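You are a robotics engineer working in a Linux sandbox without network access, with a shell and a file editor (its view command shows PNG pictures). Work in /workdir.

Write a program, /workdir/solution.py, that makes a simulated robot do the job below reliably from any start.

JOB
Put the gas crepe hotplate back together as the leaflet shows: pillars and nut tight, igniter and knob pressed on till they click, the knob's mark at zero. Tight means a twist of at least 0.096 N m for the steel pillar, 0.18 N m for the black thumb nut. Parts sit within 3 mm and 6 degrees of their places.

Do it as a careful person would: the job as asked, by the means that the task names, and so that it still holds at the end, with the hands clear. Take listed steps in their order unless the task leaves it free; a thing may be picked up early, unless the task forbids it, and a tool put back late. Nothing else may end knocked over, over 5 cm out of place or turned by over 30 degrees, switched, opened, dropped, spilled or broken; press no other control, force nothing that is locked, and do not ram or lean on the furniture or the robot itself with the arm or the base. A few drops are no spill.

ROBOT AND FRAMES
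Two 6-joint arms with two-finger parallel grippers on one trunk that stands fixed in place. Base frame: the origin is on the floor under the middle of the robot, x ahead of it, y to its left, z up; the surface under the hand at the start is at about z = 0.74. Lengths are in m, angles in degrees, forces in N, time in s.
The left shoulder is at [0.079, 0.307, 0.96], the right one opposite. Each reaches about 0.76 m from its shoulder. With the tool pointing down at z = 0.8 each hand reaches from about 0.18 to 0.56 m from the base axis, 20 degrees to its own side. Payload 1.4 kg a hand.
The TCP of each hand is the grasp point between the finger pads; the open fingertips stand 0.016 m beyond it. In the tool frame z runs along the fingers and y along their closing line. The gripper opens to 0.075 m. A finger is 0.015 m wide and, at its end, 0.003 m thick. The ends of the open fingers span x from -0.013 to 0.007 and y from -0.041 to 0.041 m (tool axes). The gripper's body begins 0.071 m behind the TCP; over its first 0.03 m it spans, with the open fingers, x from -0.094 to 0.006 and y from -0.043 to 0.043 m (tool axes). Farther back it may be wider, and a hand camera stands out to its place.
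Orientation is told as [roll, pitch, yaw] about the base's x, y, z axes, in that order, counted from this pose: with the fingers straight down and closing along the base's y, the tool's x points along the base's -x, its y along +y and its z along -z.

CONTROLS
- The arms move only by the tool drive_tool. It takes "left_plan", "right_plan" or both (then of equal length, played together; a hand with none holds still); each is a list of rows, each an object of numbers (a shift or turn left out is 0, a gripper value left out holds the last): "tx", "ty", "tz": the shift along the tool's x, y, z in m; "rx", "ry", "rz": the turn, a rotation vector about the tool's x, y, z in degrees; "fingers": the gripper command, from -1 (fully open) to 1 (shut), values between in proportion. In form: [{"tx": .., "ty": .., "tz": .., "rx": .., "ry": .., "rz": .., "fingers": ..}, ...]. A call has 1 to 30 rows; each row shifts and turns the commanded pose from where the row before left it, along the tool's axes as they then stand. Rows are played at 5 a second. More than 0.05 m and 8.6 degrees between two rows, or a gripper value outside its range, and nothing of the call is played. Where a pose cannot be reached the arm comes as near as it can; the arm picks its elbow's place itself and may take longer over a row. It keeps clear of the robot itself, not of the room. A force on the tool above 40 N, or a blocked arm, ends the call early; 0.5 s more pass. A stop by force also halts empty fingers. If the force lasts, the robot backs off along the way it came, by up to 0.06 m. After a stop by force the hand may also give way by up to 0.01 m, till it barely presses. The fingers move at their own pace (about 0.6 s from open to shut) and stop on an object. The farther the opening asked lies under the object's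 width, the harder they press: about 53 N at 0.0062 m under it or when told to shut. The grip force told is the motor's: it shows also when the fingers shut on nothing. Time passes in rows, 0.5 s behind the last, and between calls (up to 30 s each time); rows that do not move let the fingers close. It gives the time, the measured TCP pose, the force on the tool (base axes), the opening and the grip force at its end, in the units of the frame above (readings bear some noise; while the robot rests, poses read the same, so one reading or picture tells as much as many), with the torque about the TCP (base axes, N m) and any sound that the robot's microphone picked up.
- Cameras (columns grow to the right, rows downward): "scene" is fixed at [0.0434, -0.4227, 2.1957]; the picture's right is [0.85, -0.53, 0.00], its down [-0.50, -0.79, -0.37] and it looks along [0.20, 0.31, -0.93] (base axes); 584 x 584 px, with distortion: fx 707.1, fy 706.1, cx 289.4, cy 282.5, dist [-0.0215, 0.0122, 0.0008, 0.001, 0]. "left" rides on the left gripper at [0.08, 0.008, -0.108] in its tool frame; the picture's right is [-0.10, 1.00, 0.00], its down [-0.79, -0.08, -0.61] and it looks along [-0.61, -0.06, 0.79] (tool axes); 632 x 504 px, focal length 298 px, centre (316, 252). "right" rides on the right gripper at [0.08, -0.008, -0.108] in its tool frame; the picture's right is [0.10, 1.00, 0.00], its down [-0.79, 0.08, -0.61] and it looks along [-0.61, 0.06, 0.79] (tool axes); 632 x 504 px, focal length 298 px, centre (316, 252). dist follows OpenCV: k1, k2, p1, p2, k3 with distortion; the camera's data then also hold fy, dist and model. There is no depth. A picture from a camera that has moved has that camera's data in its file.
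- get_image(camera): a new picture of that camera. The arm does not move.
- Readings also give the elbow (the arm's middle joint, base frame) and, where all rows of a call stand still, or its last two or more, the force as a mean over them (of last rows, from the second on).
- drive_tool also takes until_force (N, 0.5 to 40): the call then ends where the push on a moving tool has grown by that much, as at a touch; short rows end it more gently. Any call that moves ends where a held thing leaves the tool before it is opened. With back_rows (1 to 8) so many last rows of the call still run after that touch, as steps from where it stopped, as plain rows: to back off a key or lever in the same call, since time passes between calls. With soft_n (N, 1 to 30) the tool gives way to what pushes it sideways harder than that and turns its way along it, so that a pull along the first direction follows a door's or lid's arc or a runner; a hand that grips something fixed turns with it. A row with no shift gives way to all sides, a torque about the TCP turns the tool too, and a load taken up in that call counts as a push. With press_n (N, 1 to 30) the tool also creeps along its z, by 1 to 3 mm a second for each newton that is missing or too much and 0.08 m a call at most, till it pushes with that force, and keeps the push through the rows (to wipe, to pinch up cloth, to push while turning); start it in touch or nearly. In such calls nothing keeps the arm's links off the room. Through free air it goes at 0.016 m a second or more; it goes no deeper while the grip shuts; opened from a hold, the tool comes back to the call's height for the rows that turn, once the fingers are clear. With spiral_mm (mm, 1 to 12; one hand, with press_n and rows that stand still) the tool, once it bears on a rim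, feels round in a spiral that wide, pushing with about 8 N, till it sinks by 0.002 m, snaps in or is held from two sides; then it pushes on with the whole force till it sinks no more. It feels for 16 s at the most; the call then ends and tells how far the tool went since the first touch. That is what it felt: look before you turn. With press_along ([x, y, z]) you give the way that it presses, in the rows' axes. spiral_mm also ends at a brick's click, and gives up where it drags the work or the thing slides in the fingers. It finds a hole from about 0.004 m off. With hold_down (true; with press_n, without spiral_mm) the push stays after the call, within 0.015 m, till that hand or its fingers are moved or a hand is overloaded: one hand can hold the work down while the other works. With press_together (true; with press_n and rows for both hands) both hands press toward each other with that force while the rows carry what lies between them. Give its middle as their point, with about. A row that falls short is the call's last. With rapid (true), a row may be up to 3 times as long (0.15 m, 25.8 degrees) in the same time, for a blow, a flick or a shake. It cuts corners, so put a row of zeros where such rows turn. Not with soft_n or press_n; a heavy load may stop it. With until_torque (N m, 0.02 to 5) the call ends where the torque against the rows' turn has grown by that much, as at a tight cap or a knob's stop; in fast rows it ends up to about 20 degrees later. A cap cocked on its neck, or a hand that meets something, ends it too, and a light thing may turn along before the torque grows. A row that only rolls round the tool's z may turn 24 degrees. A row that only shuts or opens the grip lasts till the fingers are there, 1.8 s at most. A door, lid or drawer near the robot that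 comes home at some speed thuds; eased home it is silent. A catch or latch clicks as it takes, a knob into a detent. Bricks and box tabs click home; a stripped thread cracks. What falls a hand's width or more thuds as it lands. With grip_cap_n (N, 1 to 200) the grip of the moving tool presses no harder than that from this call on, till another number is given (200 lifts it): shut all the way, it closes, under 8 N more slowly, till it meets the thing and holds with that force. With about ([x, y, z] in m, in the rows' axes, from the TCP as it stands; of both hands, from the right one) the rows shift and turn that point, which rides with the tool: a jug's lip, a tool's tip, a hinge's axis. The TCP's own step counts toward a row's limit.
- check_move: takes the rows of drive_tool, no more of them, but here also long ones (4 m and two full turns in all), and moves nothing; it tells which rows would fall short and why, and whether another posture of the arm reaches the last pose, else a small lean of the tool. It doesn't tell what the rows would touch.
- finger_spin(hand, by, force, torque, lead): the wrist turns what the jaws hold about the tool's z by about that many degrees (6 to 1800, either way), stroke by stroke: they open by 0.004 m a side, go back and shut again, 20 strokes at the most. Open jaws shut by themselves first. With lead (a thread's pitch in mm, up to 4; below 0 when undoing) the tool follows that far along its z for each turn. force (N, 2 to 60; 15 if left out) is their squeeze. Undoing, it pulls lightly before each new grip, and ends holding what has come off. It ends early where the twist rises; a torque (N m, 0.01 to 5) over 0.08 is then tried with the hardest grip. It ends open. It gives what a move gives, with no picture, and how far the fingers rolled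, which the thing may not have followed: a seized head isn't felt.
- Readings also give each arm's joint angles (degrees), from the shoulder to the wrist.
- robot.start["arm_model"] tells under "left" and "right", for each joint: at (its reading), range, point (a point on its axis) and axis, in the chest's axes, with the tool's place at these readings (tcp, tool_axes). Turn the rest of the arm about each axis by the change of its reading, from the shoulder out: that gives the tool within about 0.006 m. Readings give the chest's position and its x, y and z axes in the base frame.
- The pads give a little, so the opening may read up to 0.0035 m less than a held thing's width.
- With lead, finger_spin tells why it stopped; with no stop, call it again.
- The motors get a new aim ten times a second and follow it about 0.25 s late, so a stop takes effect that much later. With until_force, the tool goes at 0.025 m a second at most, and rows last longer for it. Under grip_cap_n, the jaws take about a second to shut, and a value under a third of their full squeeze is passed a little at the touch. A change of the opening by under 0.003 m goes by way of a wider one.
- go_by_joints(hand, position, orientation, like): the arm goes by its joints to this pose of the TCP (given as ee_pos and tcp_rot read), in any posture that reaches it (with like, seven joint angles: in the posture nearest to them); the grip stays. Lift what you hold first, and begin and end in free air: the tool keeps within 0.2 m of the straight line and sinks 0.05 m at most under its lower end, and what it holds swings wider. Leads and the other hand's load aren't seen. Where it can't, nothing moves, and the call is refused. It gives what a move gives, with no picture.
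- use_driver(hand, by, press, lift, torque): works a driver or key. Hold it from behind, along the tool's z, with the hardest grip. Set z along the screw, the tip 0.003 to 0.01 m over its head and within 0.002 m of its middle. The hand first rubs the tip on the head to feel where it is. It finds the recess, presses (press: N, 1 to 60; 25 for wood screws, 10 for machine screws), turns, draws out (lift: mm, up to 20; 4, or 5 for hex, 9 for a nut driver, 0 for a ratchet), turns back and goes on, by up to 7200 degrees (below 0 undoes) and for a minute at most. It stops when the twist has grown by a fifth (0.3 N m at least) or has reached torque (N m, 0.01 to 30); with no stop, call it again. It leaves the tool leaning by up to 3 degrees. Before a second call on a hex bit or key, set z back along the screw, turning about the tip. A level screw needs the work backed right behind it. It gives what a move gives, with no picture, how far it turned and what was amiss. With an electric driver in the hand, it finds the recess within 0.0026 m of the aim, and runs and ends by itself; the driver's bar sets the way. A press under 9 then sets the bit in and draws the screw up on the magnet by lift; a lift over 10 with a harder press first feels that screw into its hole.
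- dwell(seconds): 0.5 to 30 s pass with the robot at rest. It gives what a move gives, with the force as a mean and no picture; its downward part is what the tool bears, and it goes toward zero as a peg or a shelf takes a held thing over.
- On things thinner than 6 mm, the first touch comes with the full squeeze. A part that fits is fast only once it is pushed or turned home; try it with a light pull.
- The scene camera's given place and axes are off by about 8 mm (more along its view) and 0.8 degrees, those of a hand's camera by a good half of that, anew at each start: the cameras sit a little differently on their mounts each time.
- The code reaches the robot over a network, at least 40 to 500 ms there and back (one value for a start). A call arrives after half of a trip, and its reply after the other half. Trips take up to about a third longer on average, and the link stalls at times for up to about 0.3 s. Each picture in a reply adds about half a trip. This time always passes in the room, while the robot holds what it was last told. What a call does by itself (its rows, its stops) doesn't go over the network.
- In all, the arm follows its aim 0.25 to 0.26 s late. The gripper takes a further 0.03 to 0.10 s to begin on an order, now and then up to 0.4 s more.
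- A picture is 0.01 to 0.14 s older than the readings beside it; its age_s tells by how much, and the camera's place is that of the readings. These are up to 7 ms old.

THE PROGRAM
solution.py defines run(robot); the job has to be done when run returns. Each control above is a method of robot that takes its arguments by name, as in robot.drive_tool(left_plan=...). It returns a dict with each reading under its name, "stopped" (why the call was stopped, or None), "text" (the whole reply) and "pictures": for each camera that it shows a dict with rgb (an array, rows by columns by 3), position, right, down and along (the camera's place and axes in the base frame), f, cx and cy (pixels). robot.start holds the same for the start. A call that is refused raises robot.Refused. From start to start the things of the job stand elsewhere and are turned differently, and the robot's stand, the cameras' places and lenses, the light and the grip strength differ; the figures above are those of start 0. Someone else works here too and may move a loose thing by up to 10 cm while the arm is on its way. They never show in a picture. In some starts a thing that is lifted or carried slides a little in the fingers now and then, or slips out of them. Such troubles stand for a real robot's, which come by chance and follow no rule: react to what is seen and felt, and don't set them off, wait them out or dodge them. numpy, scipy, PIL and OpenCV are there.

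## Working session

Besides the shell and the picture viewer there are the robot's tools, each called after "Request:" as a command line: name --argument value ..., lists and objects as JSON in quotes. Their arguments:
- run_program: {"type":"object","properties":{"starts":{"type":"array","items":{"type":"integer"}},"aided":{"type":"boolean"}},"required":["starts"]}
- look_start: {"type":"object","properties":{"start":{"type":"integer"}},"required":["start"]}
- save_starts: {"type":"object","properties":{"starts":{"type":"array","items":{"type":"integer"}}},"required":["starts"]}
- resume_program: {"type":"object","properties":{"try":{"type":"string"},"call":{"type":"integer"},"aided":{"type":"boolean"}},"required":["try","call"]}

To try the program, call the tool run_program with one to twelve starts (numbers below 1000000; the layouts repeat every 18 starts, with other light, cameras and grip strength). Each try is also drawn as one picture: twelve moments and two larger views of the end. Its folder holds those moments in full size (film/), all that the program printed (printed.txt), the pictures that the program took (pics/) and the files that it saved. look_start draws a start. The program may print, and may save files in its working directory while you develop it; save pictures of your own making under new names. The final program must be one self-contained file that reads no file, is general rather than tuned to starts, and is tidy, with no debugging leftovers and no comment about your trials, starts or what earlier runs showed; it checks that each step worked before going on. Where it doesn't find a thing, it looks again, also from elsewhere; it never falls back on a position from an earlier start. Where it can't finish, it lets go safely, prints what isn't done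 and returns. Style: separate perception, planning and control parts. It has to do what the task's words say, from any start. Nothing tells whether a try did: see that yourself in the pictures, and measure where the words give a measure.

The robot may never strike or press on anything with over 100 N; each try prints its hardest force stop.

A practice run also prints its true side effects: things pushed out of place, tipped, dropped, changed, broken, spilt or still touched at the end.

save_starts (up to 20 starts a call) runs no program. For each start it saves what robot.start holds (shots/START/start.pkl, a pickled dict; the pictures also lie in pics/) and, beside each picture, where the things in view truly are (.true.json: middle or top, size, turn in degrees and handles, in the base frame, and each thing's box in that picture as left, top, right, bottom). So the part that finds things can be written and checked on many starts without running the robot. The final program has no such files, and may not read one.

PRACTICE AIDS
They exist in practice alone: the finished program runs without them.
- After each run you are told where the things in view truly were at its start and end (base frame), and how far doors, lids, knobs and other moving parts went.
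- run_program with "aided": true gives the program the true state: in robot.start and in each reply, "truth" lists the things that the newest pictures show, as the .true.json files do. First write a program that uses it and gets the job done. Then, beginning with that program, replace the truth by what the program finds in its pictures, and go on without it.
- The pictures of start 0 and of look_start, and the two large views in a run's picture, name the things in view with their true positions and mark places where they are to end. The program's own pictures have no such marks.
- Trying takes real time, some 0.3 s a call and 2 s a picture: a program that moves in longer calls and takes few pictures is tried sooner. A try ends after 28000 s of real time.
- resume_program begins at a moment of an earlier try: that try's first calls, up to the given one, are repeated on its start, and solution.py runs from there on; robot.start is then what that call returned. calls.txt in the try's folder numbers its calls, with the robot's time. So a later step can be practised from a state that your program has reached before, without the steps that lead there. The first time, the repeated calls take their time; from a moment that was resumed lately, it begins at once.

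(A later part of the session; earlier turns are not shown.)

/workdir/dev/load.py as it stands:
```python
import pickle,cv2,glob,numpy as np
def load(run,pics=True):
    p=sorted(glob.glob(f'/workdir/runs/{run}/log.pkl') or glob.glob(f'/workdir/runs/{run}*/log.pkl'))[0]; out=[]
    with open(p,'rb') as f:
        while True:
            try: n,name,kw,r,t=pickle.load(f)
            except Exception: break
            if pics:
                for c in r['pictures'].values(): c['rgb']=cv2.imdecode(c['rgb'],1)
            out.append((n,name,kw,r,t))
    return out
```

```bash
cd /workdir; cat src/c_shapes.py src/d_calib.py src/e_parts.py
```

```text
# ======================================================================================
# Perception: the shapes of the gripper and of the hotplate's body
# ======================================================================================

# The body's frame stands on the table under the centre post; its x points away from the red box.
PAN_RADIUS, PAN_WALL, PAN_FLOOR, PAN_RIM = 0.116, 0.1102, 0.040, 0.070
STUD_CIRCLE, STUD_TOP, PIN_TOP = 0.097, 0.050, 0.052
STUD_HEADINGS, PIN_HEADING = (0, 120, 240), 180
HEX_TOP, POST_TOP = 0.080, 0.094
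BOX_FRONT, BOX_HALF_WIDTH, BOX_TOP = 0.1779, 0.036, 0.040
SPINDLE, SPINDLE_TOP = (-0.150, 0.0), 0.0535
YELLOW_ON_RED = (0.0, 1.0, -1.0, 1)


def finger_outline(opening):
    """Silhouette of both fingers in the tool frame."""
    heights = np.array([10, 0, -10, -20, -35, -50]) / 1000
    thickness = np.array([3.47, 4.74, 6.04, 9.45, 14.75, 19.92]) / 1000
    parts = []
    for s in (-1, 1):
        y = s * (opening / 2 + 0.00108)
        parts.append(segment((-0.0221, y, 0.0013), (-0.0472, y, -0.0377), (0, -s, 0), ANY_EDGE, 14))
        outer = np.c_[0.0057 - 0.057 * heights, y + s * thickness, heights - 0.0027]
        parts += [segment(a, b, (0, s, 0), ANY_EDGE, 4) for a, b in zip(outer, outer[1:])]
        parts.append(segment((0.0027, y + s * 0.0006, 0.0193), (0.0027, y + s * 0.0014, 0.0193),
                             UP, (-1, -0.5, 0, 1), 2))
    return joined(parts)


def cover_gripper(view, mount, margin=3):
    to_camera = mount.inv()
    for s in (-1, 1):
        y = view.opening / 2
        tip = [(0.003, 0, 0.02), (0.003, 0.004, 0.02), (-0.012, 0, 0.016)]
        waist = [(0.007, 0.0075, -0.013), (0.007, 0, -0.013), (-0.033, 0, -0.013)]
        root = [(0.009, 0.022, -0.053), (0.011, 0.023, -0.075), (0.011, 0, -0.075), (-0.07, 0, -0.07)]
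        for piece in (tip + waist, waist + root):
            view.cover(to_camera.apply([(x, s * (y + d), z) for x, d, z in piece]), margin)
    view.cover(to_camera.apply(list(itertools.product((0.013, -0.09), (-0.066, 0.066), (-0.066, -0.12)))), margin)


def pan_hides(points, eye):
    """Which points (body frame) the pan's wall hides from the eye."""
    t = (PAN_RIM - points[:, 2]) / np.maximum(eye[2] - points[:, 2], 1e-3)
    crossing = np.linalg.norm((points + (eye - points) * t[:, None])[:, :2], axis=1)
    inside = np.linalg.norm(points[:, :2], axis=1) < PAN_RADIUS - 0.001
    return (points[:, 2] < PAN_RIM - 0.001) & np.where(inside, crossing > PAN_WALL, crossing < PAN_RADIUS + 0.003)


def rim_outline():
    return circle(PAN_RADIUS, PAN_RIM, HUE_EDGE, 120)


def pan_outline(eye, bare):
    """The round features of the body; the post and the floor's edge only while the pan is bare."""
    parts, toward = [rim_outline()], heading(eye)
    if bare:
        parts.append(circle(PAN_WALL, 0.0404, BRIGHT_EDGE, 24, toward + 125, toward + 235))
        if length(eye[:2]) > 0.03:
            parts += [flanks(eye, 0.006, 0.043, 0.058, BRASS_EDGE, 5), flanks(eye, 0.0027, 0.087, 0.092, BRASS_EDGE, 2),
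                      circle(0.006, 0.0404, BRASS_EDGE, 5, toward - 60, toward + 60),
                      circle(0.0024, 0.0938, BRASS_EDGE, 4, toward + 120, toward + 240)]
    outline = joined(parts)
    return outline.where(~pan_hides(outline.points, eye))


def box_outline(eye):
    """The red box with its white marks and the knob's spindle."""
    ring = circle(1.0, 0.0, BRIGHT_EDGE, 10)
    oval = [0.0047, 0.0033, 1.0]
    parts = [polygon([(-0.1567, -0.0273), (-0.1505, -0.0323), (-0.1367, -0.0273), (-0.1505, -0.0223)], BOX_TOP, BRIGHT_EDGE, 3),
             polygon([(-0.1553, 0.0272), (-0.1512, 0.0242), (-0.1436, 0.0272), (-0.1512, 0.0302)], BOX_TOP, BRIGHT_EDGE, 2),
             Outline(ring.points * oval + [-0.1736, 0, BOX_TOP], unit(ring.tangents * oval), ring.outward, BRIGHT_EDGE)]
    if eye[0] > -BOX_FRONT:
        parts.append(segment((-BOX_FRONT, -0.032, BOX_TOP), (-BOX_FRONT, 0.032, BOX_TOP), (-1, 0, 0), RED_EDGE, 12))
    for s in (-1, 1):
        if eye[1] * s < BOX_HALF_WIDTH - 0.005:
            y = s * BOX_HALF_WIDTH
            parts.append(segment((-0.174, y, BOX_TOP), (-0.13, y, BOX_TOP), (0, s, 0), RED_EDGE, 10))
    toward = heading(eye[:2] - SPINDLE)
    parts += [flanks(eye, 0.0033, 0.047, 0.052, YELLOW_ON_RED, 2, SPINDLE),
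              circle(0.0033, SPINDLE_TOP, YELLOW_ON_RED, 5, toward + 110, toward + 250, SPINDLE)]
    outline = joined(parts)
    return outline.where(~pan_hides(outline.points, eye))


def red_patches(view, table):
    """Middles of the patches of the box's red in this view, at the height of the box."""
    r, g, b = np.moveaxis(cv2.GaussianBlur(view.rgb, (0, 0), 1.5) + 4, -1, 0)
    red = ((r > 1.55 * g) & (r - g > 18) & (g - b < 0.3 * (r - g)) & (view.clear > 0)).astype(np.uint8)
    count, labels = cv2.connectedComponents(cv2.morphologyEx(red, cv2.MORPH_OPEN, np.ones((5, 5), np.uint8)))
    for label in range(1, count):
        v, u = np.nonzero(labels == label)
        spots = view.on_level(np.c_[u, v], table + 0.03)
        depth = (spots - view.camera.p) @ view.camera.R[:, 2]
        if ((depth / view.f) ** 2).sum() > 0.0012 and depth.max() < 0.9:
            yield np.median(spots, 0)


def find_body(views, table):
    """A rough pose of the body: a red patch with the pan's rim beside it. None if there is none."""
    best, best_score = None, 0.4
    for view in views:
        for patch in red_patches(view, table):
            poses = [Pose([*(patch + bearing(yaw) * away + bearing(yaw + 90) * aside)[:2], table], rot_z(yaw))
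                     for yaw in range(-40, 41, 10) for away in np.arange(0.12, 0.175, 0.006) for aside in np.arange(-0.015, 0.016, 0.006)]
            rim = circle(PAN_RADIUS, PAN_RIM, GREY_EDGE, 60)
            scores = placement_scores(view, rim, [view.camera.inv() @ pose for pose in poses], 4)
            if scores.max() > best_score:
                centre = poses[int(np.argmax(scores))].p
                best, best_score = Pose(centre, rot_z(heading(centre - patch))), scores.max()
    return best
# ======================================================================================
# Perception: calibration of arms and cameras, and the pose of the hotplate's body
# ======================================================================================

NOMINAL_TABLE = 0.74
ARM_SPREAD = [0.7, 0.4, 0.5, 2.2, 2.2, 2.5, 6.0, 3.0, 0.2, 0.2]
MOUNT_SPREAD = [4.0, 3.0, 5.0, 0.4, 0.4, 0.3]
PICTURE_SPREAD = np.array([0.55, 0.6, 0.4, 0.11, 0.11, 0.12])


class Calibration:
    """Least-squares estimate of each arm's errors and camera mount, of the table's
    height, and of the body's place. The body gets new unknowns whenever it may have moved.
    Lengths in the state are in mm, angles in degrees."""

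    SLOT = {"left": 0, "right": 16}
    TABLE = 32

    def __init__(self):
        self.x = np.zeros(33)
        self.terms = []
        self.covariance = None
        self.body_slot = None
        self.bare = True
        spread = np.r_[ARM_SPREAD, MOUNT_SPREAD, ARM_SPREAD, MOUNT_SPREAD, 2.0]
        self.add(np.arange(33), lambda x: x / spread)

    def add(self, slots, residual):
        self.terms.append(SimpleNamespace(slots=np.asarray(slots), residual=residual, J=None, r=None))
        self.solve()

    def solve(self, afresh=False):
        """One Gauss-Newton step; terms keep their linearisation unless afresh."""
        H, b = np.zeros((len(self.x),) * 2), np.zeros(len(self.x))
        for term in self.terms:
            x = self.x[term.slots]
            if term.J is None or afresh:
                r = term.residual(x)
                term.J = np.stack([(term.residual(x + d) - r) / 0.01 for d in np.eye(len(x)) * 0.01], 1)
                term.r = r - term.J @ x
            H[np.ix_(term.slots, term.slots)] += term.J.T @ term.J
            b[term.slots] += term.J.T @ term.r
        self.covariance = np.linalg.inv(H)
        self.x = -self.covariance @ b

    def arm_state(self, hand):
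        return self.x[self.SLOT[hand]:self.SLOT[hand] + 16]

    def linkage(self, hand):
        return Linkage(hand, self.arm_state(hand)[:10])

    def mount(self, hand):
        return MOUNT[hand].nudged(self.arm_state(hand)[10:])

    @property
    def table(self):
        return NOMINAL_TABLE + self.x[self.TABLE] / 1000

    @staticmethod
    def body_pose(table, place):
        return Pose([place[0] / 1000, place[1] / 1000, NOMINAL_TABLE + table / 1000], rot_z(place[2]))

    @property
    def body(self):
        return self.body_pose(self.x[self.TABLE], self.x[self.body_slot:self.body_slot + 3])

    def put_body(self, pose, shift, turn):
        """The body now stands near this pose, within shift mm and turn degrees."""
        mean = np.array([pose.p[0] * 1000, pose.p[1] * 1000, pose.yaw])
        self.body_slot = len(self.x)
        self.x = np.r_[self.x, mean]
        self.add(self.body_slot + np.arange(3), lambda x: (x - mean) / [shift, shift, turn])

    def loosen_body(self, shift, turn):
        """The body may have been nudged by about shift mm and turn degrees."""
        old, self.body_slot = self.body_slot, len(self.x)
        self.x = np.r_[self.x, self.x[old:old + 3]]
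        self.add(np.r_[old:old + 3, self.body_slot:self.body_slot + 3],
                 lambda x: (x[3:] - x[:3]) / [shift, shift, turn])

    def place_view(self, view):
        """Gives the view its calibrated camera pose and masks the gripper."""
        view.mount = self.mount(view.hand)
        view.camera = self.linkage(view.hand).pose(view.q) @ view.mount
        view.clear[:] = 1
        cover_gripper(view, view.mount)
        return view

    def learn_mount(self, views):
        """Measures where the camera sits from the fingers' outline in views of one empty hand."""
        hand = views[0].hand
        for view in views:
            view.clear[:] = 1
        sights = [(view, lambda eye, w=view.opening: finger_outline(w), lambda x: MOUNT[hand].nudged(x).inv())
                  for view in views]
        guesses = [[x, y, z, 0, 0, 0] for x, y, z in itertools.product((-4, 4), (-3, 3), (-6, 6))]
        fits = [fit_edges(sights[:2], guess, 0, MOUNT_SPREAD, (16, 10, 6, 4, 2)) for guess in guesses]
        x, information, agree, count = fit_edges(sights, max(fits, key=lambda f: f[2])[0], 0, MOUNT_SPREAD, (4, 3, 2))
        if agree > 0.6 * count:
            weights = self.weights(information, np.array([0.6, 0.4, 0.6, 0.3, 0.3, 0.2]))
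            self.add(self.SLOT[hand] + np.arange(10, 16), lambda mount: weights @ (mount - x))
        for view in views:
            self.place_view(view)
        return agree > 0.6 * count

    @staticmethod
    def weights(information, noise):
        covariance = np.linalg.inv(information + np.eye(6) * 1e-4) + np.diag(noise ** 2)
        return np.linalg.cholesky(np.linalg.inv(covariance)).T

    def view_slots(self, hand):
        return np.r_[self.SLOT[hand]:self.SLOT[hand] + 16, self.TABLE, self.body_slot:self.body_slot + 3]

    def camera_on_body(self, hand, q, x):
        """The camera in the body's frame, drawn back to the stated TCP so that turns pivot there."""
        camera = Linkage(hand, x[:10]).pose(q) @ MOUNT[hand].nudged(x[10:16])
        return self.body_pose(x[16], x[17:]).inv() @ camera @ MOUNT[hand].inv()

    def expectation(self, view):
        """Where the view's camera should be on the body, and the covariance of that."""
        slots = self.view_slots(view.hand)
        x = self.x[slots]
        expected = self.camera_on_body(view.hand, view.q, x)
        J = np.stack([self.camera_on_body(view.hand, view.q, x + d).minus(expected) / 0.01
                      for d in np.eye(len(x)) * 0.01], 1)
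        return expected, J @ self.covariance[np.ix_(slots, slots)] @ J.T + np.diag(PICTURE_SPREAD ** 2)

    def sight_body(self, view, learn=True, slack=0.0):
        """Fits the body in a view and corrects the view's camera pose. Tells whether it fitted.

        Slack is an extra uncertainty, in mm and half as many degrees, as under a load."""
        hand = view.hand
        expected, covariance = self.expectation(view)
        root = np.linalg.cholesky(covariance + np.diag([1, 1, 1, 0.25, 0.25, 0.25]) * slack ** 2)

        def place(z):
            return (expected.nudged(root @ z) @ MOUNT[hand]).inv()

        def pan(eye):
            return pan_outline(eye, self.bare)

        def whole(eye):
            return pan(eye) + box_outline(eye)

        z, unit_spread = np.zeros(6), np.full(6, 1.5)
        rim = rim_outline().points[::10]
        doubt = max(np.abs(view.pixels(place(d).apply(rim)) - view.pixels(place(z).apply(rim))).mean() for d in np.eye(6))
        if doubt > 2.0:
            z = self.search_body(view, place, pan, doubt)
        z, information, agree, count = fit_edges([(view, whole, place)], z, 0, unit_spread, (4, 3, 2, 2), 0.5)
        if agree < max(25, 0.45 * count) or length(z) > 7:
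            return False
        measured = expected.nudged(root @ z)
        if learn:
            inverse_root = np.linalg.inv(root)
            weights = self.weights(inverse_root.T @ information @ inverse_root, PICTURE_SPREAD)
            q = view.q
            self.add(self.view_slots(hand), lambda x: weights @ self.camera_on_body(hand, q, x).minus(measured))
        view.camera = self.body @ measured @ MOUNT[hand]
        return True

    @staticmethod
    def search_body(view, place, pan, doubt):
        """A wide search: first the round pan, then its turn from the red box."""
        guesses = np.random.default_rng(0).normal(size=(int(np.clip(doubt ** 2 * 6, 100, 2500)), 6)) * 1.3
        eye = place(np.zeros(6)).inv().p
        width = 4 if doubt > 6 else 2
        scores = placement_scores(view, pan(eye) + box_outline(eye), [place(z) for z in guesses], width)
        reaches = (12, 8, 5, 3) if doubt > 6 else (6, 4, 3)
        fits = [fit_edges([(view, pan, place)], guesses[i], 0, np.full(6, 1.5), reaches) for i in np.argsort(-scores)[:4]]
        z, information = max(fits, key=lambda f: f[2] - 0.2 * f[0] @ f[0])[:2]
        loosest = np.linalg.eigh(information)[1][:, 0]
        turns = [z + loosest * (t - z @ loosest) for t in np.linspace(-4, 4, 81)]
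        box = box_outline(place(z).inv().p)
        scores = placement_scores(view, box, [place(t) for t in turns], 1.5) - np.linspace(-4, 4, 81) ** 2 * 0.004
        return turns[int(np.argmax(scores))]

# ======================================================================================
# Perception: the parts' shapes and their places on the body
# ======================================================================================

def corner_distance(*gaps):
    """Signed distance to a solid, from the signed gaps along its perpendicular directions."""
    return np.sqrt(sum(np.maximum(gap, 0) ** 2 for gap in gaps)) + np.minimum(np.maximum.reduce(gaps), 0)


class Drum:
    """An upright cylinder, or a tube if it has a bore."""

    def __init__(self, radius, low, high, centre=(0.0, 0.0), bore=None):
        self.radius, self.low, self.high, self.centre, self.bore = radius, low, high, np.array(centre[:2]), bore
        self.extent = length(self.centre) + radius

    def distance(self, points):
        r = np.hypot(points[..., 0] - self.centre[0], points[..., 1] - self.centre[1])
        across = r - self.radius if self.bore is None else np.maximum(r - self.radius, self.bore - r)
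        return corner_distance(across, np.maximum(self.low - points[..., 2], points[..., 2] - self.high))


class Block:
    """A box between two corners, turned about the upright axis."""

    def __init__(self, first, second, yaw=0.0):
        self.middle, self.half = np.add(first, second) / 2, np.abs(np.subtract(first, second)) / 2
        self.R, self.high = rot_z(yaw), max(first[2], second[2])
        self.extent = length(np.abs(self.middle[:2]) + self.half[:2])

    def distance(self, points):
        return corner_distance(*np.moveaxis(np.abs(points @ self.R - self.middle) - self.half, -1, 0))


def lathe_outline(profile, eye, style, spacing, face=None):
    """Silhouette of a convex turned shape; with a face style, also the near edge of its end face."""
    toward, away = heading(eye), length(eye[:2])
    corners = [(0.0, profile[0][1]), *profile, (0.0, profile[-1][1])]
    halves, parts = [], []

    def arc(radius, z, first, last, edge):
        count = round(math.radians(abs(last - first)) * radius / spacing)
        return circle(radius, z, edge, count, toward + first, toward + last)

    for (r0, z0), (r1, z1) in zip(corners, corners[1:]):
        cosine = (r0 * (z1 - z0) - (r0 - r1) * (eye[2] - z0)) / max((z1 - z0) * away, 1e-12)
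        halves.append(math.degrees(math.acos(min(1.0, max(-1.0, cosine)))))
        if abs(cosine) < 1:
            count = round(min(math.hypot(r1 - r0, z1 - z0) / spacing, 12))
            parts += [segment(n * r0 + UP * z0, n * r1 + UP * z1, n * (z1 - z0) + UP * (r0 - r1), style, count)
                      for n in (bearing(toward - halves[-1]), bearing(toward + halves[-1]))]
    for (radius, z), below, above in zip(profile, halves, halves[1:]):
        parts += [arc(radius, z, below, above, style), arc(radius, z, -above, -below, style)]
    if face is not None and halves[-1] == 180:
        parts.append(arc(*profile[-1], -min(halves[-2], 80), min(halves[-2], 80), face))
    return joined(parts)


def hidden_by(solids, points, eye):
    """Which points lie behind these solids, seen from the eye."""
    along = points + unit(eye - points) * np.r_[0.0015, 0.003, np.arange(0.005, 0.13, 0.004)][:, None, None]
    return np.any([(solid.distance(along) < -0.0004).any(0) for solid in solids], 0)


def millimetres(*pairs):
    return [(r / 1000, z / 1000) for r, z in pairs]


class Kind:
    """A kind of thing. Its frame stands in the middle of its foot, z along its axis.

    Repeat is the turn after which it looks the same, or 0 if it is round."""

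    def __init__(self, name, solids, repeat=0, **facts):
        self.name, self.solids, self.repeat = name, solids, repeat
        self.radius, self.height = max(s.extent for s in solids), max(s.high for s in solids)
        self.__dict__.update(facts)


class Turned(Kind):
    """A small round part, given by its profile."""

    def __init__(self, name, profile, style, face=None, extra=(), **facts):
        self.profile, self.style, self.face = millimetres(*profile), style, face
        self.body_height = self.profile[-1][1]
        super().__init__(name, [Drum(max(r for r, _ in self.profile), 0.0, self.body_height), *extra], **facts)

    def outline(self, eye):
        return lathe_outline(self.profile, eye, self.style, self.radius / 5, self.face)


def shield_outline(eye):
    toward = heading(eye)
    outline = (circle(0.080, 0.018, BLUE_EDGE, 44, toward + 70, toward + 290) + circle(0.007, 0.002, ANY_EDGE, 12)
               + circle(0.078, 0.018, ANY_EDGE, 20, toward - 70, toward + 70)
               + circle(0.078, 0.003, ANY_EDGE, 16, toward + 130, toward + 230))
    return outline.where(~hidden_by(SHIELD.solids[:1], outline.points + UP * 0.001, eye))


NOZZLE_CIRCLE, HUB_RADIUS, HUB_TOP, BOSS_TOP, SPIGOT_TOP = 0.059, 0.018, 0.018, 0.012, 0.021
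NOZZLES = [bearing(a) * NOZZLE_CIRCLE for a in range(0, 360, 60)]


def burner_outline(eye):
    parts = [circle(HUB_RADIUS, HUB_TOP, ANY_EDGE, 24), polygon([n[:2] * 0.115 for n in NOZZLES], HUB_TOP, DARK_EDGE, 2)]
    for nozzle in NOZZLES:
        spoke = Pose(nozzle, rot_z(heading(nozzle)))
        seen_from = spoke.inv().apply(eye)
        parts.append(lathe_outline([(0.012, 0.0), (0.012, BOSS_TOP)], seen_from, GREY_EDGE, 0.005, ANY_EDGE).moved(spoke))
        parts.append(circle(0.0053, SPIGOT_TOP, ANY_EDGE, 6).moved(spoke))
        for y in (-0.0058, 0.0058):
            z = 0.001 if seen_from[1] / y > 1 else 0.0095
            parts.append(segment((-0.038, y, z), (-0.014, y, z), (0, y, 0), GREY_EDGE, 4).moved(spoke))
    outline = joined(parts)
    return outline.where(~hidden_by(BURNER.solids, outline.points, eye))


PLATE_RADIUS, PLATE_TOP = 0.12, 0.006
HANDLE = Pose([0.0, 0.1216, 0.0415], rot_x(-11))


def plate_outline(eye):
    return lathe_outline([(PLATE_RADIUS, 0.0), (PLATE_RADIUS, PLATE_TOP)], eye, DARK_EDGE, 0.007)


BOARD_TOP = 0.012


def board_outline(eye):
    return polygon([(-0.028, -0.1), (0.028, -0.1), (0.028, 0.1), (-0.028, 0.1)], BOARD_TOP, ANY_EDGE, 14)


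PILLAR = Turned("steel pillar", [(8, 0), (9, 1), (9, 66.5), (7.5, 68)], ANY_EDGE)
IGNITER = Turned("white igniter", [(8, 0), (8, 48)], GREY_EDGE, extra=[Drum(0.004, 0.048, 0.059)])
SLEEVE = Turned("copper sleeve", [(12, 0), (12.4, 1), (12.4, 19), (11.5, 20)], RED_EDGE)
NUT = Turned("black thumb nut", [(10.8, 0), (13.7, 5.5), (13.7, 15.8)], DARK_EDGE)
CAP = Turned("brass flame cap", [(13, 0), (13, 12.5), (11, 17)], BRASS_EDGE, BRIGHT_EDGE)
KNOB = Turned("gas knob", [(18, 0), (18, 20), (16, 22)], DARK_EDGE, repeat=360)
SHIELD = Kind("blue drip shield", [Drum(0.08, 0.0, 0.018, bore=0.078), Drum(0.078, 0.0, 0.002)], outline=shield_outline)
BURNER = Kind("star burner", [Drum(HUB_RADIUS, 0.0, HUB_TOP)]
              + [Block((-0.05, -0.0058, 0.001), (0.05, 0.0058, 0.0098), yaw) for yaw in (0, 60, 120)]
              + [Drum(0.012, 0.0, BOSS_TOP, n) for n in NOZZLES] + [Drum(0.0057, 0.0, SPIGOT_TOP, n) for n in NOZZLES],
              repeat=60, outline=burner_outline)
PLATE = Kind("baking plate", [Drum(PLATE_RADIUS, 0.0, PLATE_TOP)]
             + [Block((-0.025, 0.112, 0.0), (0.025, 0.126, 0.044), yaw) for yaw in (0, 180)],
             repeat=180, outline=plate_outline)
BOARD = Kind("peg board", [Block((-0.028, -0.1, 0.0), (0.028, 0.1, BOARD_TOP)), Block((-0.004, -0.08, 0.0), (0.004, 0.08, 0.021))],
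             repeat=180, outline=board_outline)
BODY = Kind("hotplate body", [Drum(PAN_RADIUS, 0.0, PAN_RIM, bore=PAN_WALL), Drum(PAN_RADIUS, 0.0, PAN_FLOOR),
                              Drum(0.006, PAN_FLOOR, HEX_TOP), Drum(0.003, HEX_TOP, POST_TOP),
                              Block((-BOX_FRONT, -BOX_HALF_WIDTH, 0.0), (-0.11, BOX_HALF_WIDTH, BOX_TOP)),
                              Drum(0.0035, BOX_TOP, SPINDLE_TOP, SPINDLE)]
            + [Drum(0.004, PAN_FLOOR, PIN_TOP, bearing(a) * STUD_CIRCLE) for a in (*STUD_HEADINGS, PIN_HEADING)], repeat=360)


class Thing:
    """A thing of some kind at a pose in the base frame."""

    def __init__(self, kind, pose):
        self.kind, self.pose = kind, pose

    @property
    def middle(self):
        return self.pose.apply(UP * self.kind.height / 2)

    def distance(self, points):
        local = self.pose.inv().apply(points)
        return np.min([solid.distance(local) for solid in self.kind.solids], 0)
```

```bash
cd /workdir; cat src/k_space.py src/m_motion.py src/p_bench.py; cat dev/build.py dev/rec.py dev/exD.py
```

```text
# ======================================================================================
# Planning: free space, paths and places to look from
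# ======================================================================================

SIGHT_LINE = np.array([-math.sin(math.radians(20)), 0.0, math.cos(math.radians(20))])


def finger_balls():
    """Balls (x, y, z, radius) that fill one finger, y counted from its pad."""
    balls = []
    for z, thickness in ((16, 3), (9, 3.6), (1, 4.6), (-9, 6), (-20, 9.5), (-33, 14), (-48, 19), (-64, 23)):
        r = thickness / 2
        front, back = 6 - 0.04 * z - r, -12 - 0.66 * (16 - z) + r
        balls += [(x, r, z, r) for x in np.linspace(back, front, 2 + int((front - back) / max(7, thickness)))]
    return np.array(balls) / 1000


def hand_balls():
    """Balls that fill the gripper's body, its rail, the camera on its bracket and the wrist."""
    balls = [(x, y, z, 18) for x in (-76, -55, -33, -12) for y in (-25, 0, 25) for z in (-89, -115, -140)]
    balls += [(x, y, -84, 13) for x in (-70, -45, -20, 0) for y in (-52, 52)]
    balls += [(x, y, z, 12) for x, z in ((83, -112), (70, -126)) for y in (-18, -6, 6, 18)]
    balls += [(48, 0, -135, 14), (24, 0, -140, 16), (-44, 0, -170, 40), (-44, 0, -215, 40)]
    return np.array(balls) / 1000


FINGER_BALLS, HAND_BALLS = finger_balls(), hand_balls()


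def gripper_balls(opening):
    finger = FINGER_BALLS + [0, opening / 2, 0, 0]
    return np.concatenate([finger, finger * [1, -1, 1, 1], HAND_BALLS])


def load_balls(kind, in_tool):
    """Balls round a held thing, in the tool's frame."""
    if isinstance(kind, Turned):
        points, radius = np.outer(np.linspace(0.005, kind.height - 0.005, 5), UP), kind.radius
    else:
        points, radius = np.array([bearing(a) * r * kind.radius for a in range(0, 360, 12) for r in (0.3, 0.6, 0.95)]), 0.008
    return np.c_[in_tool.apply(points), np.full(len(points), radius)]


class Space:
    """The table and the things on it, as obstacles."""

    def __init__(self, table, things):
        self.table, self.things = table, list(things)

    def without(self, *things):
        return Space(self.table, [t for t in self.things if t not in things])

    def gaps(self, balls, poses):
        """The least gap of these balls, over all poses, to the things and to the table."""
        points = np.concatenate([pose.apply(balls[:, :3]) for pose in poses])
        radii = np.tile(balls[:, 3], len(poses))
        least = 0.05
        for thing in self.things:
            bound = math.hypot(thing.kind.radius, thing.kind.height / 2) + least
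            near = (np.linalg.norm(points - thing.middle, axis=1) - radii < bound) & (points[:, 2] - radii < self.table + 0.21)
            if near.any():
                least = min(least, float((thing.distance(points[near]) - radii[near]).min()))
        return least, float((points[:, 2] - radii).min() - self.table)


def within_reach(linkage, pose):
    """The pose, drawn in toward the shoulder as far as the elbow needs."""
    inward = unit((arm_base(linkage.hand) - pose.p) * [1, 1, 0])
    for _ in range(80):
        if linkage.joints(pose)[2] > FOREARM_BEND + 7:
            break
        pose = pose.shifted(inward * 0.001)
    return pose


def between(linkage, first, last):
    """Poses along the straight way in joint space."""
    a, b = linkage.joints(first), linkage.joints(last)
    count = 2 + int(np.max(np.abs(b - a) * [1, 1, 1, 0.5, 0.5, 0.3]) / 1.5)
    return [linkage.pose(a + (b - a) * t) for t in np.linspace(0, 1, count)]


def column(linkage, pose, height, step=0.025):
    """Poses from this one straight up to a height, as far as the arm allows."""
    rise = height - pose.p[2]
    return [within_reach(linkage, pose.raised(z)) for z in np.linspace(0, rise, 2 + int(rise / step))[1:]] if rise > 0.001 else []


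def plan_path(linkage, start, goal, space, balls, margin=0.018):
    """Up, across and down again, at the lowest height that keeps the margin; it halts at the corners."""
    for height in min(start.p[2], goal.p[2]) + np.arange(0, 0.3, 0.015):
        up, down = [start] + column(linkage, start, height), [goal] + column(linkage, goal, height)
        if min(space.gaps(balls, between(linkage, up[-1], down[-1]))) >= margin:
            break
    return (up[1:] + up[-1:] if len(up) > 1 else []) + (down[-1:] if len(down) > 1 else []) + down[::-1]


def rest_pose(hand):
    yaw = 40 * SIDE[hand]
    return Pose(arm_base(hand) + bearing(yaw) * 0.24 + UP * 0.02, tool_axes(yaw))


def plan_look(linkage, target, distance, space, earlier=(), steep=1.0, floor=0.0):
    """A tool pose whose camera sees the target from about that distance, unlike the earlier poses."""
    hand, balls, options = linkage.hand, gripper_balls(MAX_OPENING), []
    toward, others = heading(target - arm_base(hand)), [linkage.joints(pose) for pose in earlier]
    for scale, lean, turn in itertools.product((1, 1.25, 1.55, 1.9, 2.4, 3.0), range(-20, 45, 10), range(-75, 76, 15)):
        R = tool_axes(toward + turn, lean)
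        pose = Pose(target - R @ (SIGHT_LINE * distance * scale + MOUNT[hand].p), R)
        q = linkage.joints(pose)
        if joint_margin(q) > 5 and pose.p[2] > space.table + floor and length(pose.p[:2]) > 0.24:
            likeness = max((1 - min(length((q - other) * [1, 1, 1, 1, 1, 0.6]) / 55, 1) for other in others), default=0)
            options.append((2 * math.log(scale) + steep * ((lean + 10) / 50) ** 2 + 0.2 * (turn / 75) ** 2 + 3 * likeness, pose))
    for _, pose in sorted(options, key=lambda option: option[0]):
        if min(space.gaps(balls, [pose])) > 0.025:
            return pose
    return None
# ======================================================================================
# Control: moving the arms
# ======================================================================================

ROW_SHIFT, ROW_TURN, ROWS_PER_CALL = 0.045, 8.0, 30
ROW_KEYS = ("tx", "ty", "tz", "rx", "ry", "rz")
STIFFNESS = np.radians([80.0, 80.0, 80.0, 10.0, 10.0, 10.0])
DITHER = np.array([0.3, 0.8, -0.7, 0.6, 0.6, 0.5])


class Setback(Exception):
    """A step did not work out; it may be tried again."""


def fingers_for(opening):
    return float(np.clip(1 - 2 * opening / MAX_OPENING, -1, 1))


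def strain(hand, q, force, point):
    """How far beyond q the joints must aim to exert a force at a point (tool frame), in degrees."""
    here = forward(hand, q).apply(point)
    levers = np.array([forward(hand, q + d).apply(point) - here for d in np.eye(6) * 0.01]) / math.radians(0.01)
    return levers @ force / STIFFNESS


class Arm:
    """One arm. All poses given to it and told by it are true ones, corrected by the calibration.

    The joints stick within a few tenths of a degree of their aim. A fading dither leaves them in
    the middle of that play, where the readings also tell where the aim is."""

    def __init__(self, robot, hand, calibration):
        self.robot, self.hand, self.calibration = robot, hand, calibration
        self.load, self.sounds = None, ""
        self.absorb(robot.start)
        self.aim = self.q

    def absorb(self, reply):
        self.reply = reply
        self.q = inverse(self.hand, read_pose(reply, self.hand))
        self.opening = reply[self.hand + "_width"]
        self.sounds += str(reply.get("heard", ""))
        return reply

    @property
    def linkage(self):
        return self.calibration.linkage(self.hand)

    @property
    def pose(self):
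        return self.linkage.pose(self.q)

    @property
    def aimed_pose(self):
        return self.linkage.pose(2 * self.aim - self.loaded(self.aim))

    def rows(self, joints, shift=ROW_SHIFT, turn=ROW_TURN):
        """Rows that lead the aim through these joint angles; the aim is taken to follow them."""
        rows = []
        for goal in joints:
            for count in itertools.count(1):
                chain = [forward(self.hand, self.aim + (goal - self.aim) * k / count) for k in range(count + 1)]
                steps = [a.inv() @ b for a, b in zip(chain, chain[1:])]
                if all(length(step.p) <= shift and length(vec_of(step.R)) <= turn for step in steps):
                    break
            rows += [dict(zip(ROW_KEYS, map(float, np.r_[step.p, vec_of(step.R)]))) for step in steps]
            self.aim = goal
        return rows

    def play(self, rows, **options):
        for first in range(0, len(rows), ROWS_PER_CALL):
            plan = {self.hand + "_plan": rows[first:first + ROWS_PER_CALL]}
            if self.absorb(self.robot.drive_tool(**plan, **options))["stopped"]:
                self.aim = self.q
                raise Setback(f"the {self.hand} arm stopped: {self.reply['stopped']}")

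    def joints(self, poses):
        linkage = self.linkage
        return [self.loaded(linkage.joints(pose)) for pose in poses]

    def loaded(self, q):
        return q if self.load is None else q + strain(self.hand, q, *self.load)

    def move(self, *poses, opening=None, shift=ROW_SHIFT, turn=ROW_TURN, rest=0, **options):
        rows = self.rows(self.joints(poses), shift, turn) + [{} for _ in range(rest)]
        if opening is not None:
            rows[0]["fingers"] = fingers_for(opening)
        self.play(rows, **options)

    def line(self, goal, step=0.02):
        start = self.aimed_pose
        count = max(1, math.ceil(length(goal.p - start.p) / step))
        return [start.blend(goal, (k + 1) / count) for k in range(count)]

    def settle(self, *poses, within=0.9, tries=3, shake=1.0, opening=None, **pace):
        """Moves in free air through these poses and brings the tool exactly to the last."""
        joints = self.joints(poses)
        for _ in range(tries):
            fading = [joints[-1] + DITHER * shake * size * (-1) ** k for k, size in enumerate(np.linspace(1, 0.25, 8))]
            rows = self.rows(joints, **pace) + self.rows(fading + joints[-1:])
            if opening is not None:
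                rows[0]["fingers"], opening = fingers_for(opening), None
            self.play(rows)
            self.aim, joints = self.loaded(self.q), joints[-1:]
            if length(poses[-1].minus(self.pose) * [1, 1, 0.5, 1, 1, 0.5]) < within:
                break

    def creep(self, *poses, shake=0.6, rest=0, **options):
        """A slow move through close poses; a steady dither keeps the joints from sticking."""
        joints = self.joints(poses)
        shaken = [q + DITHER * shake * (-1) ** k for k, q in enumerate(joints)]
        self.play(self.rows(shaken + joints[-1:]) + [{} for _ in range(rest)], **options)

    def grip(self, force):
        self.play([{"fingers": 1.0}], grip_cap_n=force)

    def open(self, opening):
        self.play([{"fingers": fingers_for(opening)}])

    def picture(self):
        view = View(self.robot.get_image(camera=self.hand)["pictures"][self.hand], self.hand, self.opening)
        return self.calibration.place_view(view)
# ======================================================================================
# Control: the work bench, its calibration and the survey of the table
# ======================================================================================

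# Points that the survey looks at, in the body's frame; y is counted toward the looking hand's side.
SURVEY = [(-0.17, 0.22), (-0.17, 0.46), (0.05, 0.45), (0.1, 0.24), (-0.12, 0.34), (0.2, 0.36), (0.2, 0.1), (-0.19, 0.04)]


class Setback(Exception):
    """A step did not work out; it may be tried again."""


class Bench:
    """The robot with all that it knows of the table."""

    def __init__(self, robot):
        self.robot, self.calibration = robot, Calibration()
        self.arms = {hand: Arm(robot, hand, self.calibration) for hand in HANDS}
        self.things, self.views, self.busy = [], [], None

    @property
    def table(self):
        return self.calibration.table

    @property
    def space(self):
        known = self.calibration.body_slot is not None
        return Space(self.table, self.things + ([Thing(BODY, self.calibration.body)] if known else []))

    def take_arm(self, hand):
        """The arm to work with; the other one goes to rest first."""
        if self.busy != hand:
            self.busy = hand
            self.travel(self.arms[OTHER[hand]], rest_pose(OTHER[hand]))
        return self.arms[hand]

    def path(self, arm, goal):
        return plan_path(arm.hand, arm.pose, goal, self.space, gripper_balls(arm.opening))

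    def travel(self, arm, goal, **options):
        if arm.move(*self.path(arm, goal), **options):
            raise Setback("the arm was stopped on its way: " + arm.reply["stopped"])

    def look_at(self, hand, target, distance, earlier=None, **wishes):
        """A picture of the target, from another side than the earlier poses, to which it adds its own."""
        earlier = [] if earlier is None else earlier
        pose = plan_look(hand, target, distance, self.space, earlier, **wishes)
        if pose is None:
            return None
        arm = self.take_arm(hand)
        self.travel(arm, pose, opening=MAX_OPENING, rest=1)
        earlier.append(pose)
        return arm.picture()

    def spot_body(self):
        views = [self.calibration.place_view(View(self.robot.start["pictures"][hand], hand, self.arms[hand].opening))
                 for hand in HANDS if hand in self.robot.start["pictures"]]
        for x, y in ((0.45, 0.05), (0.45, -0.1), (0.6, 0.2), (0.6, -0.2), (0.35, 0.3), (0.35, -0.3), (0.65, 0.0)):
            body = find_body(views, self.table)
            if body is not None:
                return body
            view = self.look_at("left" if y > 0 else "right", np.array([x, y, self.table]), 0.36, floor=0.18)
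            views = [view] if view else []
        raise Setback("the hotplate's body was not found")

    def calibrate(self, hand, rough):
        """Views of the body from several sides tell the arm's errors and the body's place."""
        calibration, poses, views, fitted = self.calibration, [], [], 0
        for _ in range(3):
            fresh = [self.look_at(hand, rough.apply([-0.03, 0.0, 0.05]), 0.24, poses, steep=0.3, floor=0.15)
                     for _ in range(2 if views else 5)]
            fresh = [view for view in fresh if view]
            if not views:
                calibration.learn_mount(fresh)
            if calibration.body_slot is None:
                calibration.put_body(find_body(fresh[:2], self.table) or rough, 15, 6)
            for view in fresh:
                fitted += calibration.sight_body(calibration.place_view(view))
                calibration.solve(afresh=True)
            views += fresh
            if fitted >= 4:
                return views
        raise Setback(f"the {hand} camera could not be matched with the hotplate's body")

    def survey(self, hand):
        poses = []
        targets = [self.calibration.body.apply([x, y * SIDE[hand], 0.0]) for x, y in SURVEY]
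        views = [self.look_at(hand, target, 0.3, poses, steep=2.0, floor=0.15) for target in targets]
        return [view for view in views if view]
import sys,glob
parts=['/workdir/src/head.py']+sorted(glob.glob('/workdir/src/[a-y]_*.py'))+['/workdir/dev/'+a for a in sys.argv[1:]]
open('/workdir/solution.py','w').write('\n\n'.join(open(p).read().strip('\n')+'\n' for p in parts))
import pickle, time as _time, os
class Rec:
    """development wrapper: logs every call and reply; can replay the calls of an earlier try first"""
    def __init__(s,robot,replay=None,upto=0):
        s._r=robot; s.start=robot.start; s.Refused=robot.Refused; s._f=open('log.pkl','wb'); s.n=0; s.old=[]; s.upto=upto
        if replay:
            with open(replay,'rb') as f:
                while True:
                    try: e=pickle.load(f)
                    except Exception: break
                    if e[1]!='note' and e[0]<=upto: s.old.append(e)
            for e in s.old:
                for c in e[3]['pictures'].values(): c['rgb']=cv2.imdecode(c['rgb'],1)
            s.start=s.old[0][3]
        s._put('start',{},s.start)
    def _put(s,name,kw,r):
        r=dict(r); r.pop('arm_model',None)
        r['pictures']={c:{**p,'rgb':cv2.imencode('.png',p['rgb'])[1]} for c,p in r.get('pictures',{}).items()}
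        pickle.dump((s.n,name,kw,r,_time.time()),s._f); s._f.flush()
    def note(s,**kw): s._put('note',kw,{})
    def __getattr__(s,name):
        f=getattr(s._r,name)
        def g(**kw):
            s.n+=1
            if s.n<=s.upto:
                e=s.old[s.n]; assert e[1]==name,(s.n,e[1],name)
                s._put(name,e[2],e[3])
                if 'refused' in e[3]: raise s.Refused(e[3]['refused'])
                return e[3]
            try: r=f(**kw)
            except s.Refused as e: s._put(name,kw,{'refused':str(e)}); raise
            s._put(name,kw,r); return r
        return g
def run(robot):
    robot=Rec(robot); B=Bench(robot)
    b=B.spot_body()
    for h in HANDS:
        V=B.calibrate(h,b); b=B.calibration.body
        print(h,len(V),B.calibration.arm_state(h),b.p*1000,b.yaw,robot.n)
        B.survey(h)
```

```bash
cd /workdir; cat dev/common.py dev/data.py dev/lay.py src/head.py; ls runs | tail -20; ls runs/015_start36 runs/015_start36/pics | head -60
```

```text
import sys,glob
for _f in ['head.py']+sorted(x.split('/')[-1] for x in glob.glob('/workdir/src/[a-y]_*.py')):
    exec(compile(open('/workdir/src/'+_f).read(),'/workdir/src/'+_f,'exec'))
from load import load
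np.set_printoptions(precision=4,suppress=True,linewidth=170)
def views(run):
    V=[];w={'left':.075,'right':.075}
    for n,name,kw,r,t in load(run):
        for h in HANDS: w[h]=r.get(h+'_width',w[h])
        if name!='get_image' or kw['camera']=='scene': continue
        h=kw['camera']; v=View(r['pictures'][h],h,w[h]); v.n=n; v.truth=r.get('truth'); V.append(v)
    return V
def draw(v,items,s=2,box=None):
    im=cv2.resize(v.rgb.astype(np.uint8),None,fx=s,fy=s,interpolation=cv2.INTER_CUBIC)
    for uv,col in items:
        for u in np.reshape(uv,(-1,2)):
            if np.abs(u).max()<3000: cv2.circle(im,tuple(np.rint(((u+.5)*s-.5)*8).astype(int)),8,col,-1,cv2.LINE_AA,3)
    if box is not None: im=im[int(box[1]*s):int(box[3]*s),int(box[0]*s):int(box[2]*s)]
    return im
def tile(ims,cols,path='/workdir/view/a.png'):
    h=max(i.shape[0] for i in ims);w=max(i.shape[1] for i in ims)
    ims=[np.pad(i,((0,h-i.shape[0]),(0,w-i.shape[1]),(0,0))) for i in ims]
    while len(ims)%cols: ims.append(ims[0]*0)
    cv2.imwrite(path,np.vstack([np.hstack(ims[i:i+cols]) for i in range(0,len(ims),cols)])[...,::-1])
def ortho_img(v,pose,x0,x1,y0,y1,z,res=.00025):
    """top view: rows = +x downward, cols = +y"""
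    X,Y=np.meshgrid(np.arange(x0,x1,res),np.arange(y0,y1,res),indexing='ij')
    return v.sample(v.project(pose.apply(np.stack([X,Y,0*X+z],-1))),v.rgb).astype(np.uint8)
def plot(curves,xr,yr,size=200):
    im=np.full((size,size,3),255,np.uint8); f=lambda x,y:np.c_[(np.array(x)-xr[0])/(xr[1]-xr[0])*size,(yr[1]-np.array(y))/(yr[1]-yr[0])*size].astype(np.int32)
    cv2.rectangle(im,(0,0),(size-1,size-1),(0,0,0))
    for x,y,c in curves: cv2.polylines(im,[f(x,y)],False,c,1,cv2.LINE_AA)
    return im
def calibrated(run,hands=('left',),count=5):
    V=views(run); C=Calibration(); first=True
    for h in hands:
        W=[v for v in V if v.hand==h][:count]; C.learn_mount(W)
        if first: C.put_body(Pose(find_red_box(W[0],C.table)+[.145,0,0]),15,6); first=False
        for v in W: C.place_view(v); C.sight_body(v); C.solve(True)
    return C
def find_red_box(v,t): return max(red_patches(v,t),key=lambda p:-abs(p[1]))
from common import *
import pickle,os
from lay import things as shot_things
RUNS=[36,38,39,41,43,44,45,48,49,50,51,52]
def survey_data(s,run='015'):
    name=f'{run}_start{s}'; V=views(name); f=f'/workdir/runs/{name}/cams.pkl'
    if not os.path.exists(f):
        C=Calibration(); out={}
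        for h in HANDS:
            W=[v for v in V if v.hand==h][:5]; C.learn_mount(W)
            if C.body_slot is None: C.put_body(find_body(W[:2],C.table),15,6)
            for v in W: ok=C.sight_body(C.place_view(v)); C.solve(True); out[v.n]=ok
        print(s,out.values())
        for v in V:
            C.place_view(v)
        pickle.dump(([(v.camera.p,v.camera.R,v.mount.p,v.mount.R) for v in V],C.body.p,C.body.R),open(f,'wb'))
    cams,bp,bR=pickle.load(open(f,'rb'))
    for v,(p,R,mp,mR) in zip(V,cams): v.camera=Pose(p,R); v.mount=Pose(mp,mR); cover_gripper(v,v.mount)
    T={(t['name'],tuple(np.round(t['centre'],2))):t for t in shot_things(s%18)}
    TT=[]
    for t in list(T.values())+[t for v in V for t in (v.truth or [])]:
        if not any(u['name']==t['name'] and length(np.subtract(u['centre'],t['centre']))<.005 for u in TT): TT.append(t)
    return V,Pose(bp,bR),TT
if __name__=='__main__':
    ims=[]
    for s in RUNS:
        V,b,T=survey_data(s)
        X,Y=np.meshgrid(np.arange(-.33,.4,.002),np.arange(-.65,.62,.002),indexing='ij'); P=b.apply(np.stack([X,Y,0*X],-1))
        st=[]
        for v in V:
            uv=v.project(P); im=v.sample(uv,v.rgb); ok=v.shows(uv)&(length(v.camera.p-b.p)<2)&(np.linalg.norm(P-v.camera.p,axis=-1)<.55); im[~ok]=np.nan; st.append(im)
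        st=np.array(st); w=np.array([np.linalg.norm(P-v.camera.p,axis=-1)/(v.camera.p[2]-b.p[2]) for v in V]); w[np.isnan(st[...,0])]=99
        m=np.nan_to_num(np.take_along_axis(st,w.argmin(0)[None,...,None],0)[0]).astype(np.uint8); ims.append(m)
    tile(ims,3)
import json,glob,numpy as np
def things(s):
    T={}
    for f in sorted(glob.glob(f'/workdir/shots/{s}/pics/*.true.json')):
        for t in json.load(open(f))['things']: T[(t['name'],tuple(t['centre']))]=t
    return list(T.values())
if __name__=='__main__':
  for s in range(18):
    T=things(s); o=[]
    for n,k in (('hotplate body','B'),('baking plate','PL'),('blue drip shield','SH'),('copper sleeve','SL'),('star burner','BU'),('black thumb nut','N'),('white igniter','I'),('steel pillar','P'),('brass flame cap','c')):
        L=[t for t in T if t['name']==n]
        o.append(k+' '+' '.join('(%d,%d%s%s)'%(t['centre'][0]*1000,t['centre'][1]*1000,',z%d'%(t['foot_top_z'][0]*1000) if t['foot_top_z'][0]>.7415 else '',',T%d'%t['tilt'] if t['tilt']>2 else '') for t in L))
    print(s,' '.join(o), [t['name'] for t in T if t['name'] not in ('hotplate body','baking plate','blue drip shield','copper sleeve','star burner','black thumb nut','white igniter','steel pillar','brass flame cap')])
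import itertools
import math
from types import SimpleNamespace

import cv2
import numpy as np
from scipy.spatial.transform import Rotation

008_start1
008_start3
008_start5
009_start0
010_start0
011_start0
012_start0
013_start0
015_start36
015_start38
015_start39
015_start41
015_start43
015_start44
015_start45
015_start48
015_start49
015_start50
015_start51
015_start52
runs/015_start36:
calls.txt
cams.pkl
film
film.png
log.pkl
pics
printed.txt
solution.py

runs/015_start36/pics:
000_left.json
000_left.png
000_right.json
000_right.png
000_scene.json
000_scene.png
004_left.json
004_left.png
006_left.json
006_left.png
009_left.json
009_left.png
012_left.json
012_left.png
014_left.json
014_left.png
017_left.json
017_left.png
019_left.json
019_left.png
022_left.json
022_left.png
024_left.json
024_left.png
027_left.json
027_left.png
029_left.json
029_left.png
032_left.json
032_left.png
034_left.json
034_left.png
038_right.json
038_right.png
041_right.json
041_right.png
043_right.json
043_right.png
046_right.json
046_right.png
048_right.json
048_right.png
051_right.json
051_right.png
053_right.json
053_right.png
056_right.json
056_right.png
058_right.json
```

View /workdir/start0/pics/000_scene.png

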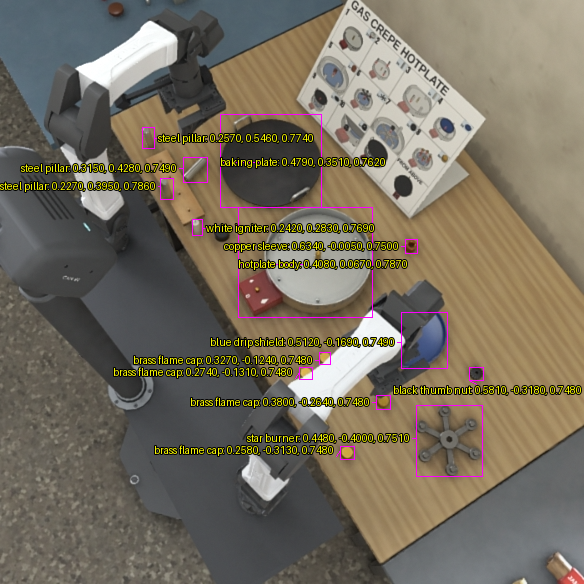

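```bash
cd /workdir/dev; time python3 data.py; python3 lay.py
```

```text
0 B (408,67) PL (479,351) SH (512,-169) SL (634,-5) BU (448,-400) N (581,-318) I (242,283) P (257,546) (315,428,T90) (227,395,z752) c (327,-124) (380,-264) (258,-313) (378,-134) (244,-243) (274,-131) []
1 B (425,175) PL (486,461) SH (490,-70) SL (684,-225) BU (386,-280) N (699,31) I (337,483) P (289,638) (217,522) (257,505,z752) c (228,61) (357,21) (335,-163) (207,5) (336,-80) (295,-27) []
2 B (642,11) PL (658,275) SH (706,-220) SL (490,-307) BU (547,-491) N (713,-386) I (486,245,z752) P (596,432) (493,357) (481,289,z752) c (496,-186) (576,-229) (429,-293) (438,-39) (498,-245) (556,-281) []
3 B (525,25) PL (580,352) SH (602,-200) SL (751,-57) BU (407,-415) N (740,-237) I (314,269,T90) P (361,482) (416,388) (310,365) c (373,-128) (428,-174) (331,-79) (326,13) (370,-272) (533,-368) []
4 B (475,-25) PL (514,295) SH (545,-260) SL (642,-504) BU (393,-474) N (607,-405) I (321,175) P (320,436) (319,337,z752) (274,304) c (394,-348) (263,42) (375,-197) (755,-173) (684,-74) (331,-272) []
5 B (385,135) PL (415,465) SH (472,-145) SL (258,-132) BU (300,-245) N (451,-293) I (190,339) P (163,553) (181,476) (264,452) c (317,-52) (231,-70) (587,-26) (627,-280) ['gas knob', 'peg board']
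6 B (443,188) PL (474,492) SH (482,-44) SL (597,-216) BU (286,-230) N (693,-38) I (292,468,z752) P (225,583) (286,555,z752) (211,502) c (218,135) (228,27) (309,-72) (639,28) (433,-276) (427,-220) []
7 B (425,75) PL (478,351) SH (419,-191) SL (449,-358) BU (317,-372) N (678,-140) I (226,294,T90) P (401,528) (292,488) (264,346,z752) c (271,-93) (225,43) (305,-216) (643,-268) (556,-103) (616,100) []
8 B (570,17) PL (609,314) SH (755,-221) SL (605,-274) BU (489,-384) N (465,-150) I (405,254,z752) P (416,481,T90) (407,371,z752) (465,324,T78) c (392,-148) (440,-259) (615,-192) (677,-432) (511,-245) (412,-203) []
9 B (475,-25) PL (538,240) SH (642,-286) SL (563,-424) BU (402,-435) N (648,-542) I (279,264) P (371,366) (413,278,T76) (337,245,z752) c (287,-208) (467,-289) (365,-272) (519,-234) (268,-69) (437,-214) []
10 B (480,49) PL (505,335) SH (535,-179) SL (675,-260) BU (343,-444) N (384,-305) I (291,181) P (267,410) (322,385,z752) (267,344) c (341,-138) (318,-257) (411,-212) (653,-132) (520,-439) (712,-370) []
11 B (442,67) PL (470,343) SH (589,-176) SL (394,-133) BU (357,-338) N (718,-163) I (302,250) P (215,452) (292,419,z752) (278,377,z752) c (251,-97) (466,-122) (321,-101) (385,-193) (554,-343) (287,-219) []
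12 B (441,178) PL (436,492) SH (642,-205) SL (437,3) BU (303,-180) N (480,-273) I (284,429,z752) P (329,646) (211,561) (270,492,z752) c (342,-10) (235,195) (242,-72) (294,18) (309,-78) (714,65) []
13 B (532,-88) PL (581,198) SH (610,-331) SL (466,-254) BU (680,-549) N (780,-160) I (410,127) P (429,381) (356,247,z752) (400,205) c (327,-43) (341,-309) (419,-321) (417,-498) (494,-351) (311,-116) []
14 B (471,81) PL (536,350) SH (729,-154) SL (624,-315) BU (427,-391) N (518,-206) I (363,346,z752) P (361,564) (286,392,T90) c (309,-143) (543,-99) (382,-146) (694,17) (459,-75) (354,-229) ['gas knob']
15 B (536,20) PL (564,344) SH (589,-219) SL (790,-133) BU (514,-426) N (766,-206) I (323,286,T90) P (350,525) (408,412,z752) (326,321) c (363,-154) (391,-289) (415,-164) (334,-42) (347,-217) (349,-361) []
16 B (537,176) PL (579,497) SH (768,-165) SL (792,-288) BU (522,-324) N (680,-41) I (313,378) P (414,577) (362,559,z752) (415,449) c (444,17) (362,-23) (567,-124) (421,-193) (550,-68) (384,-115) []
17 B (533,-83) PL (573,198) SH (631,-343) SL (726,-510) BU (439,-519) N  I (309,196) P (353,408) (367,324,z752) (353,290) c (415,-272) (347,-344) (325,-135) (512,-288) (456,-315) (431,-380) ['gas knob']
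real	0m38.980s
user	0m36.233s
sys	0m2.063s
```

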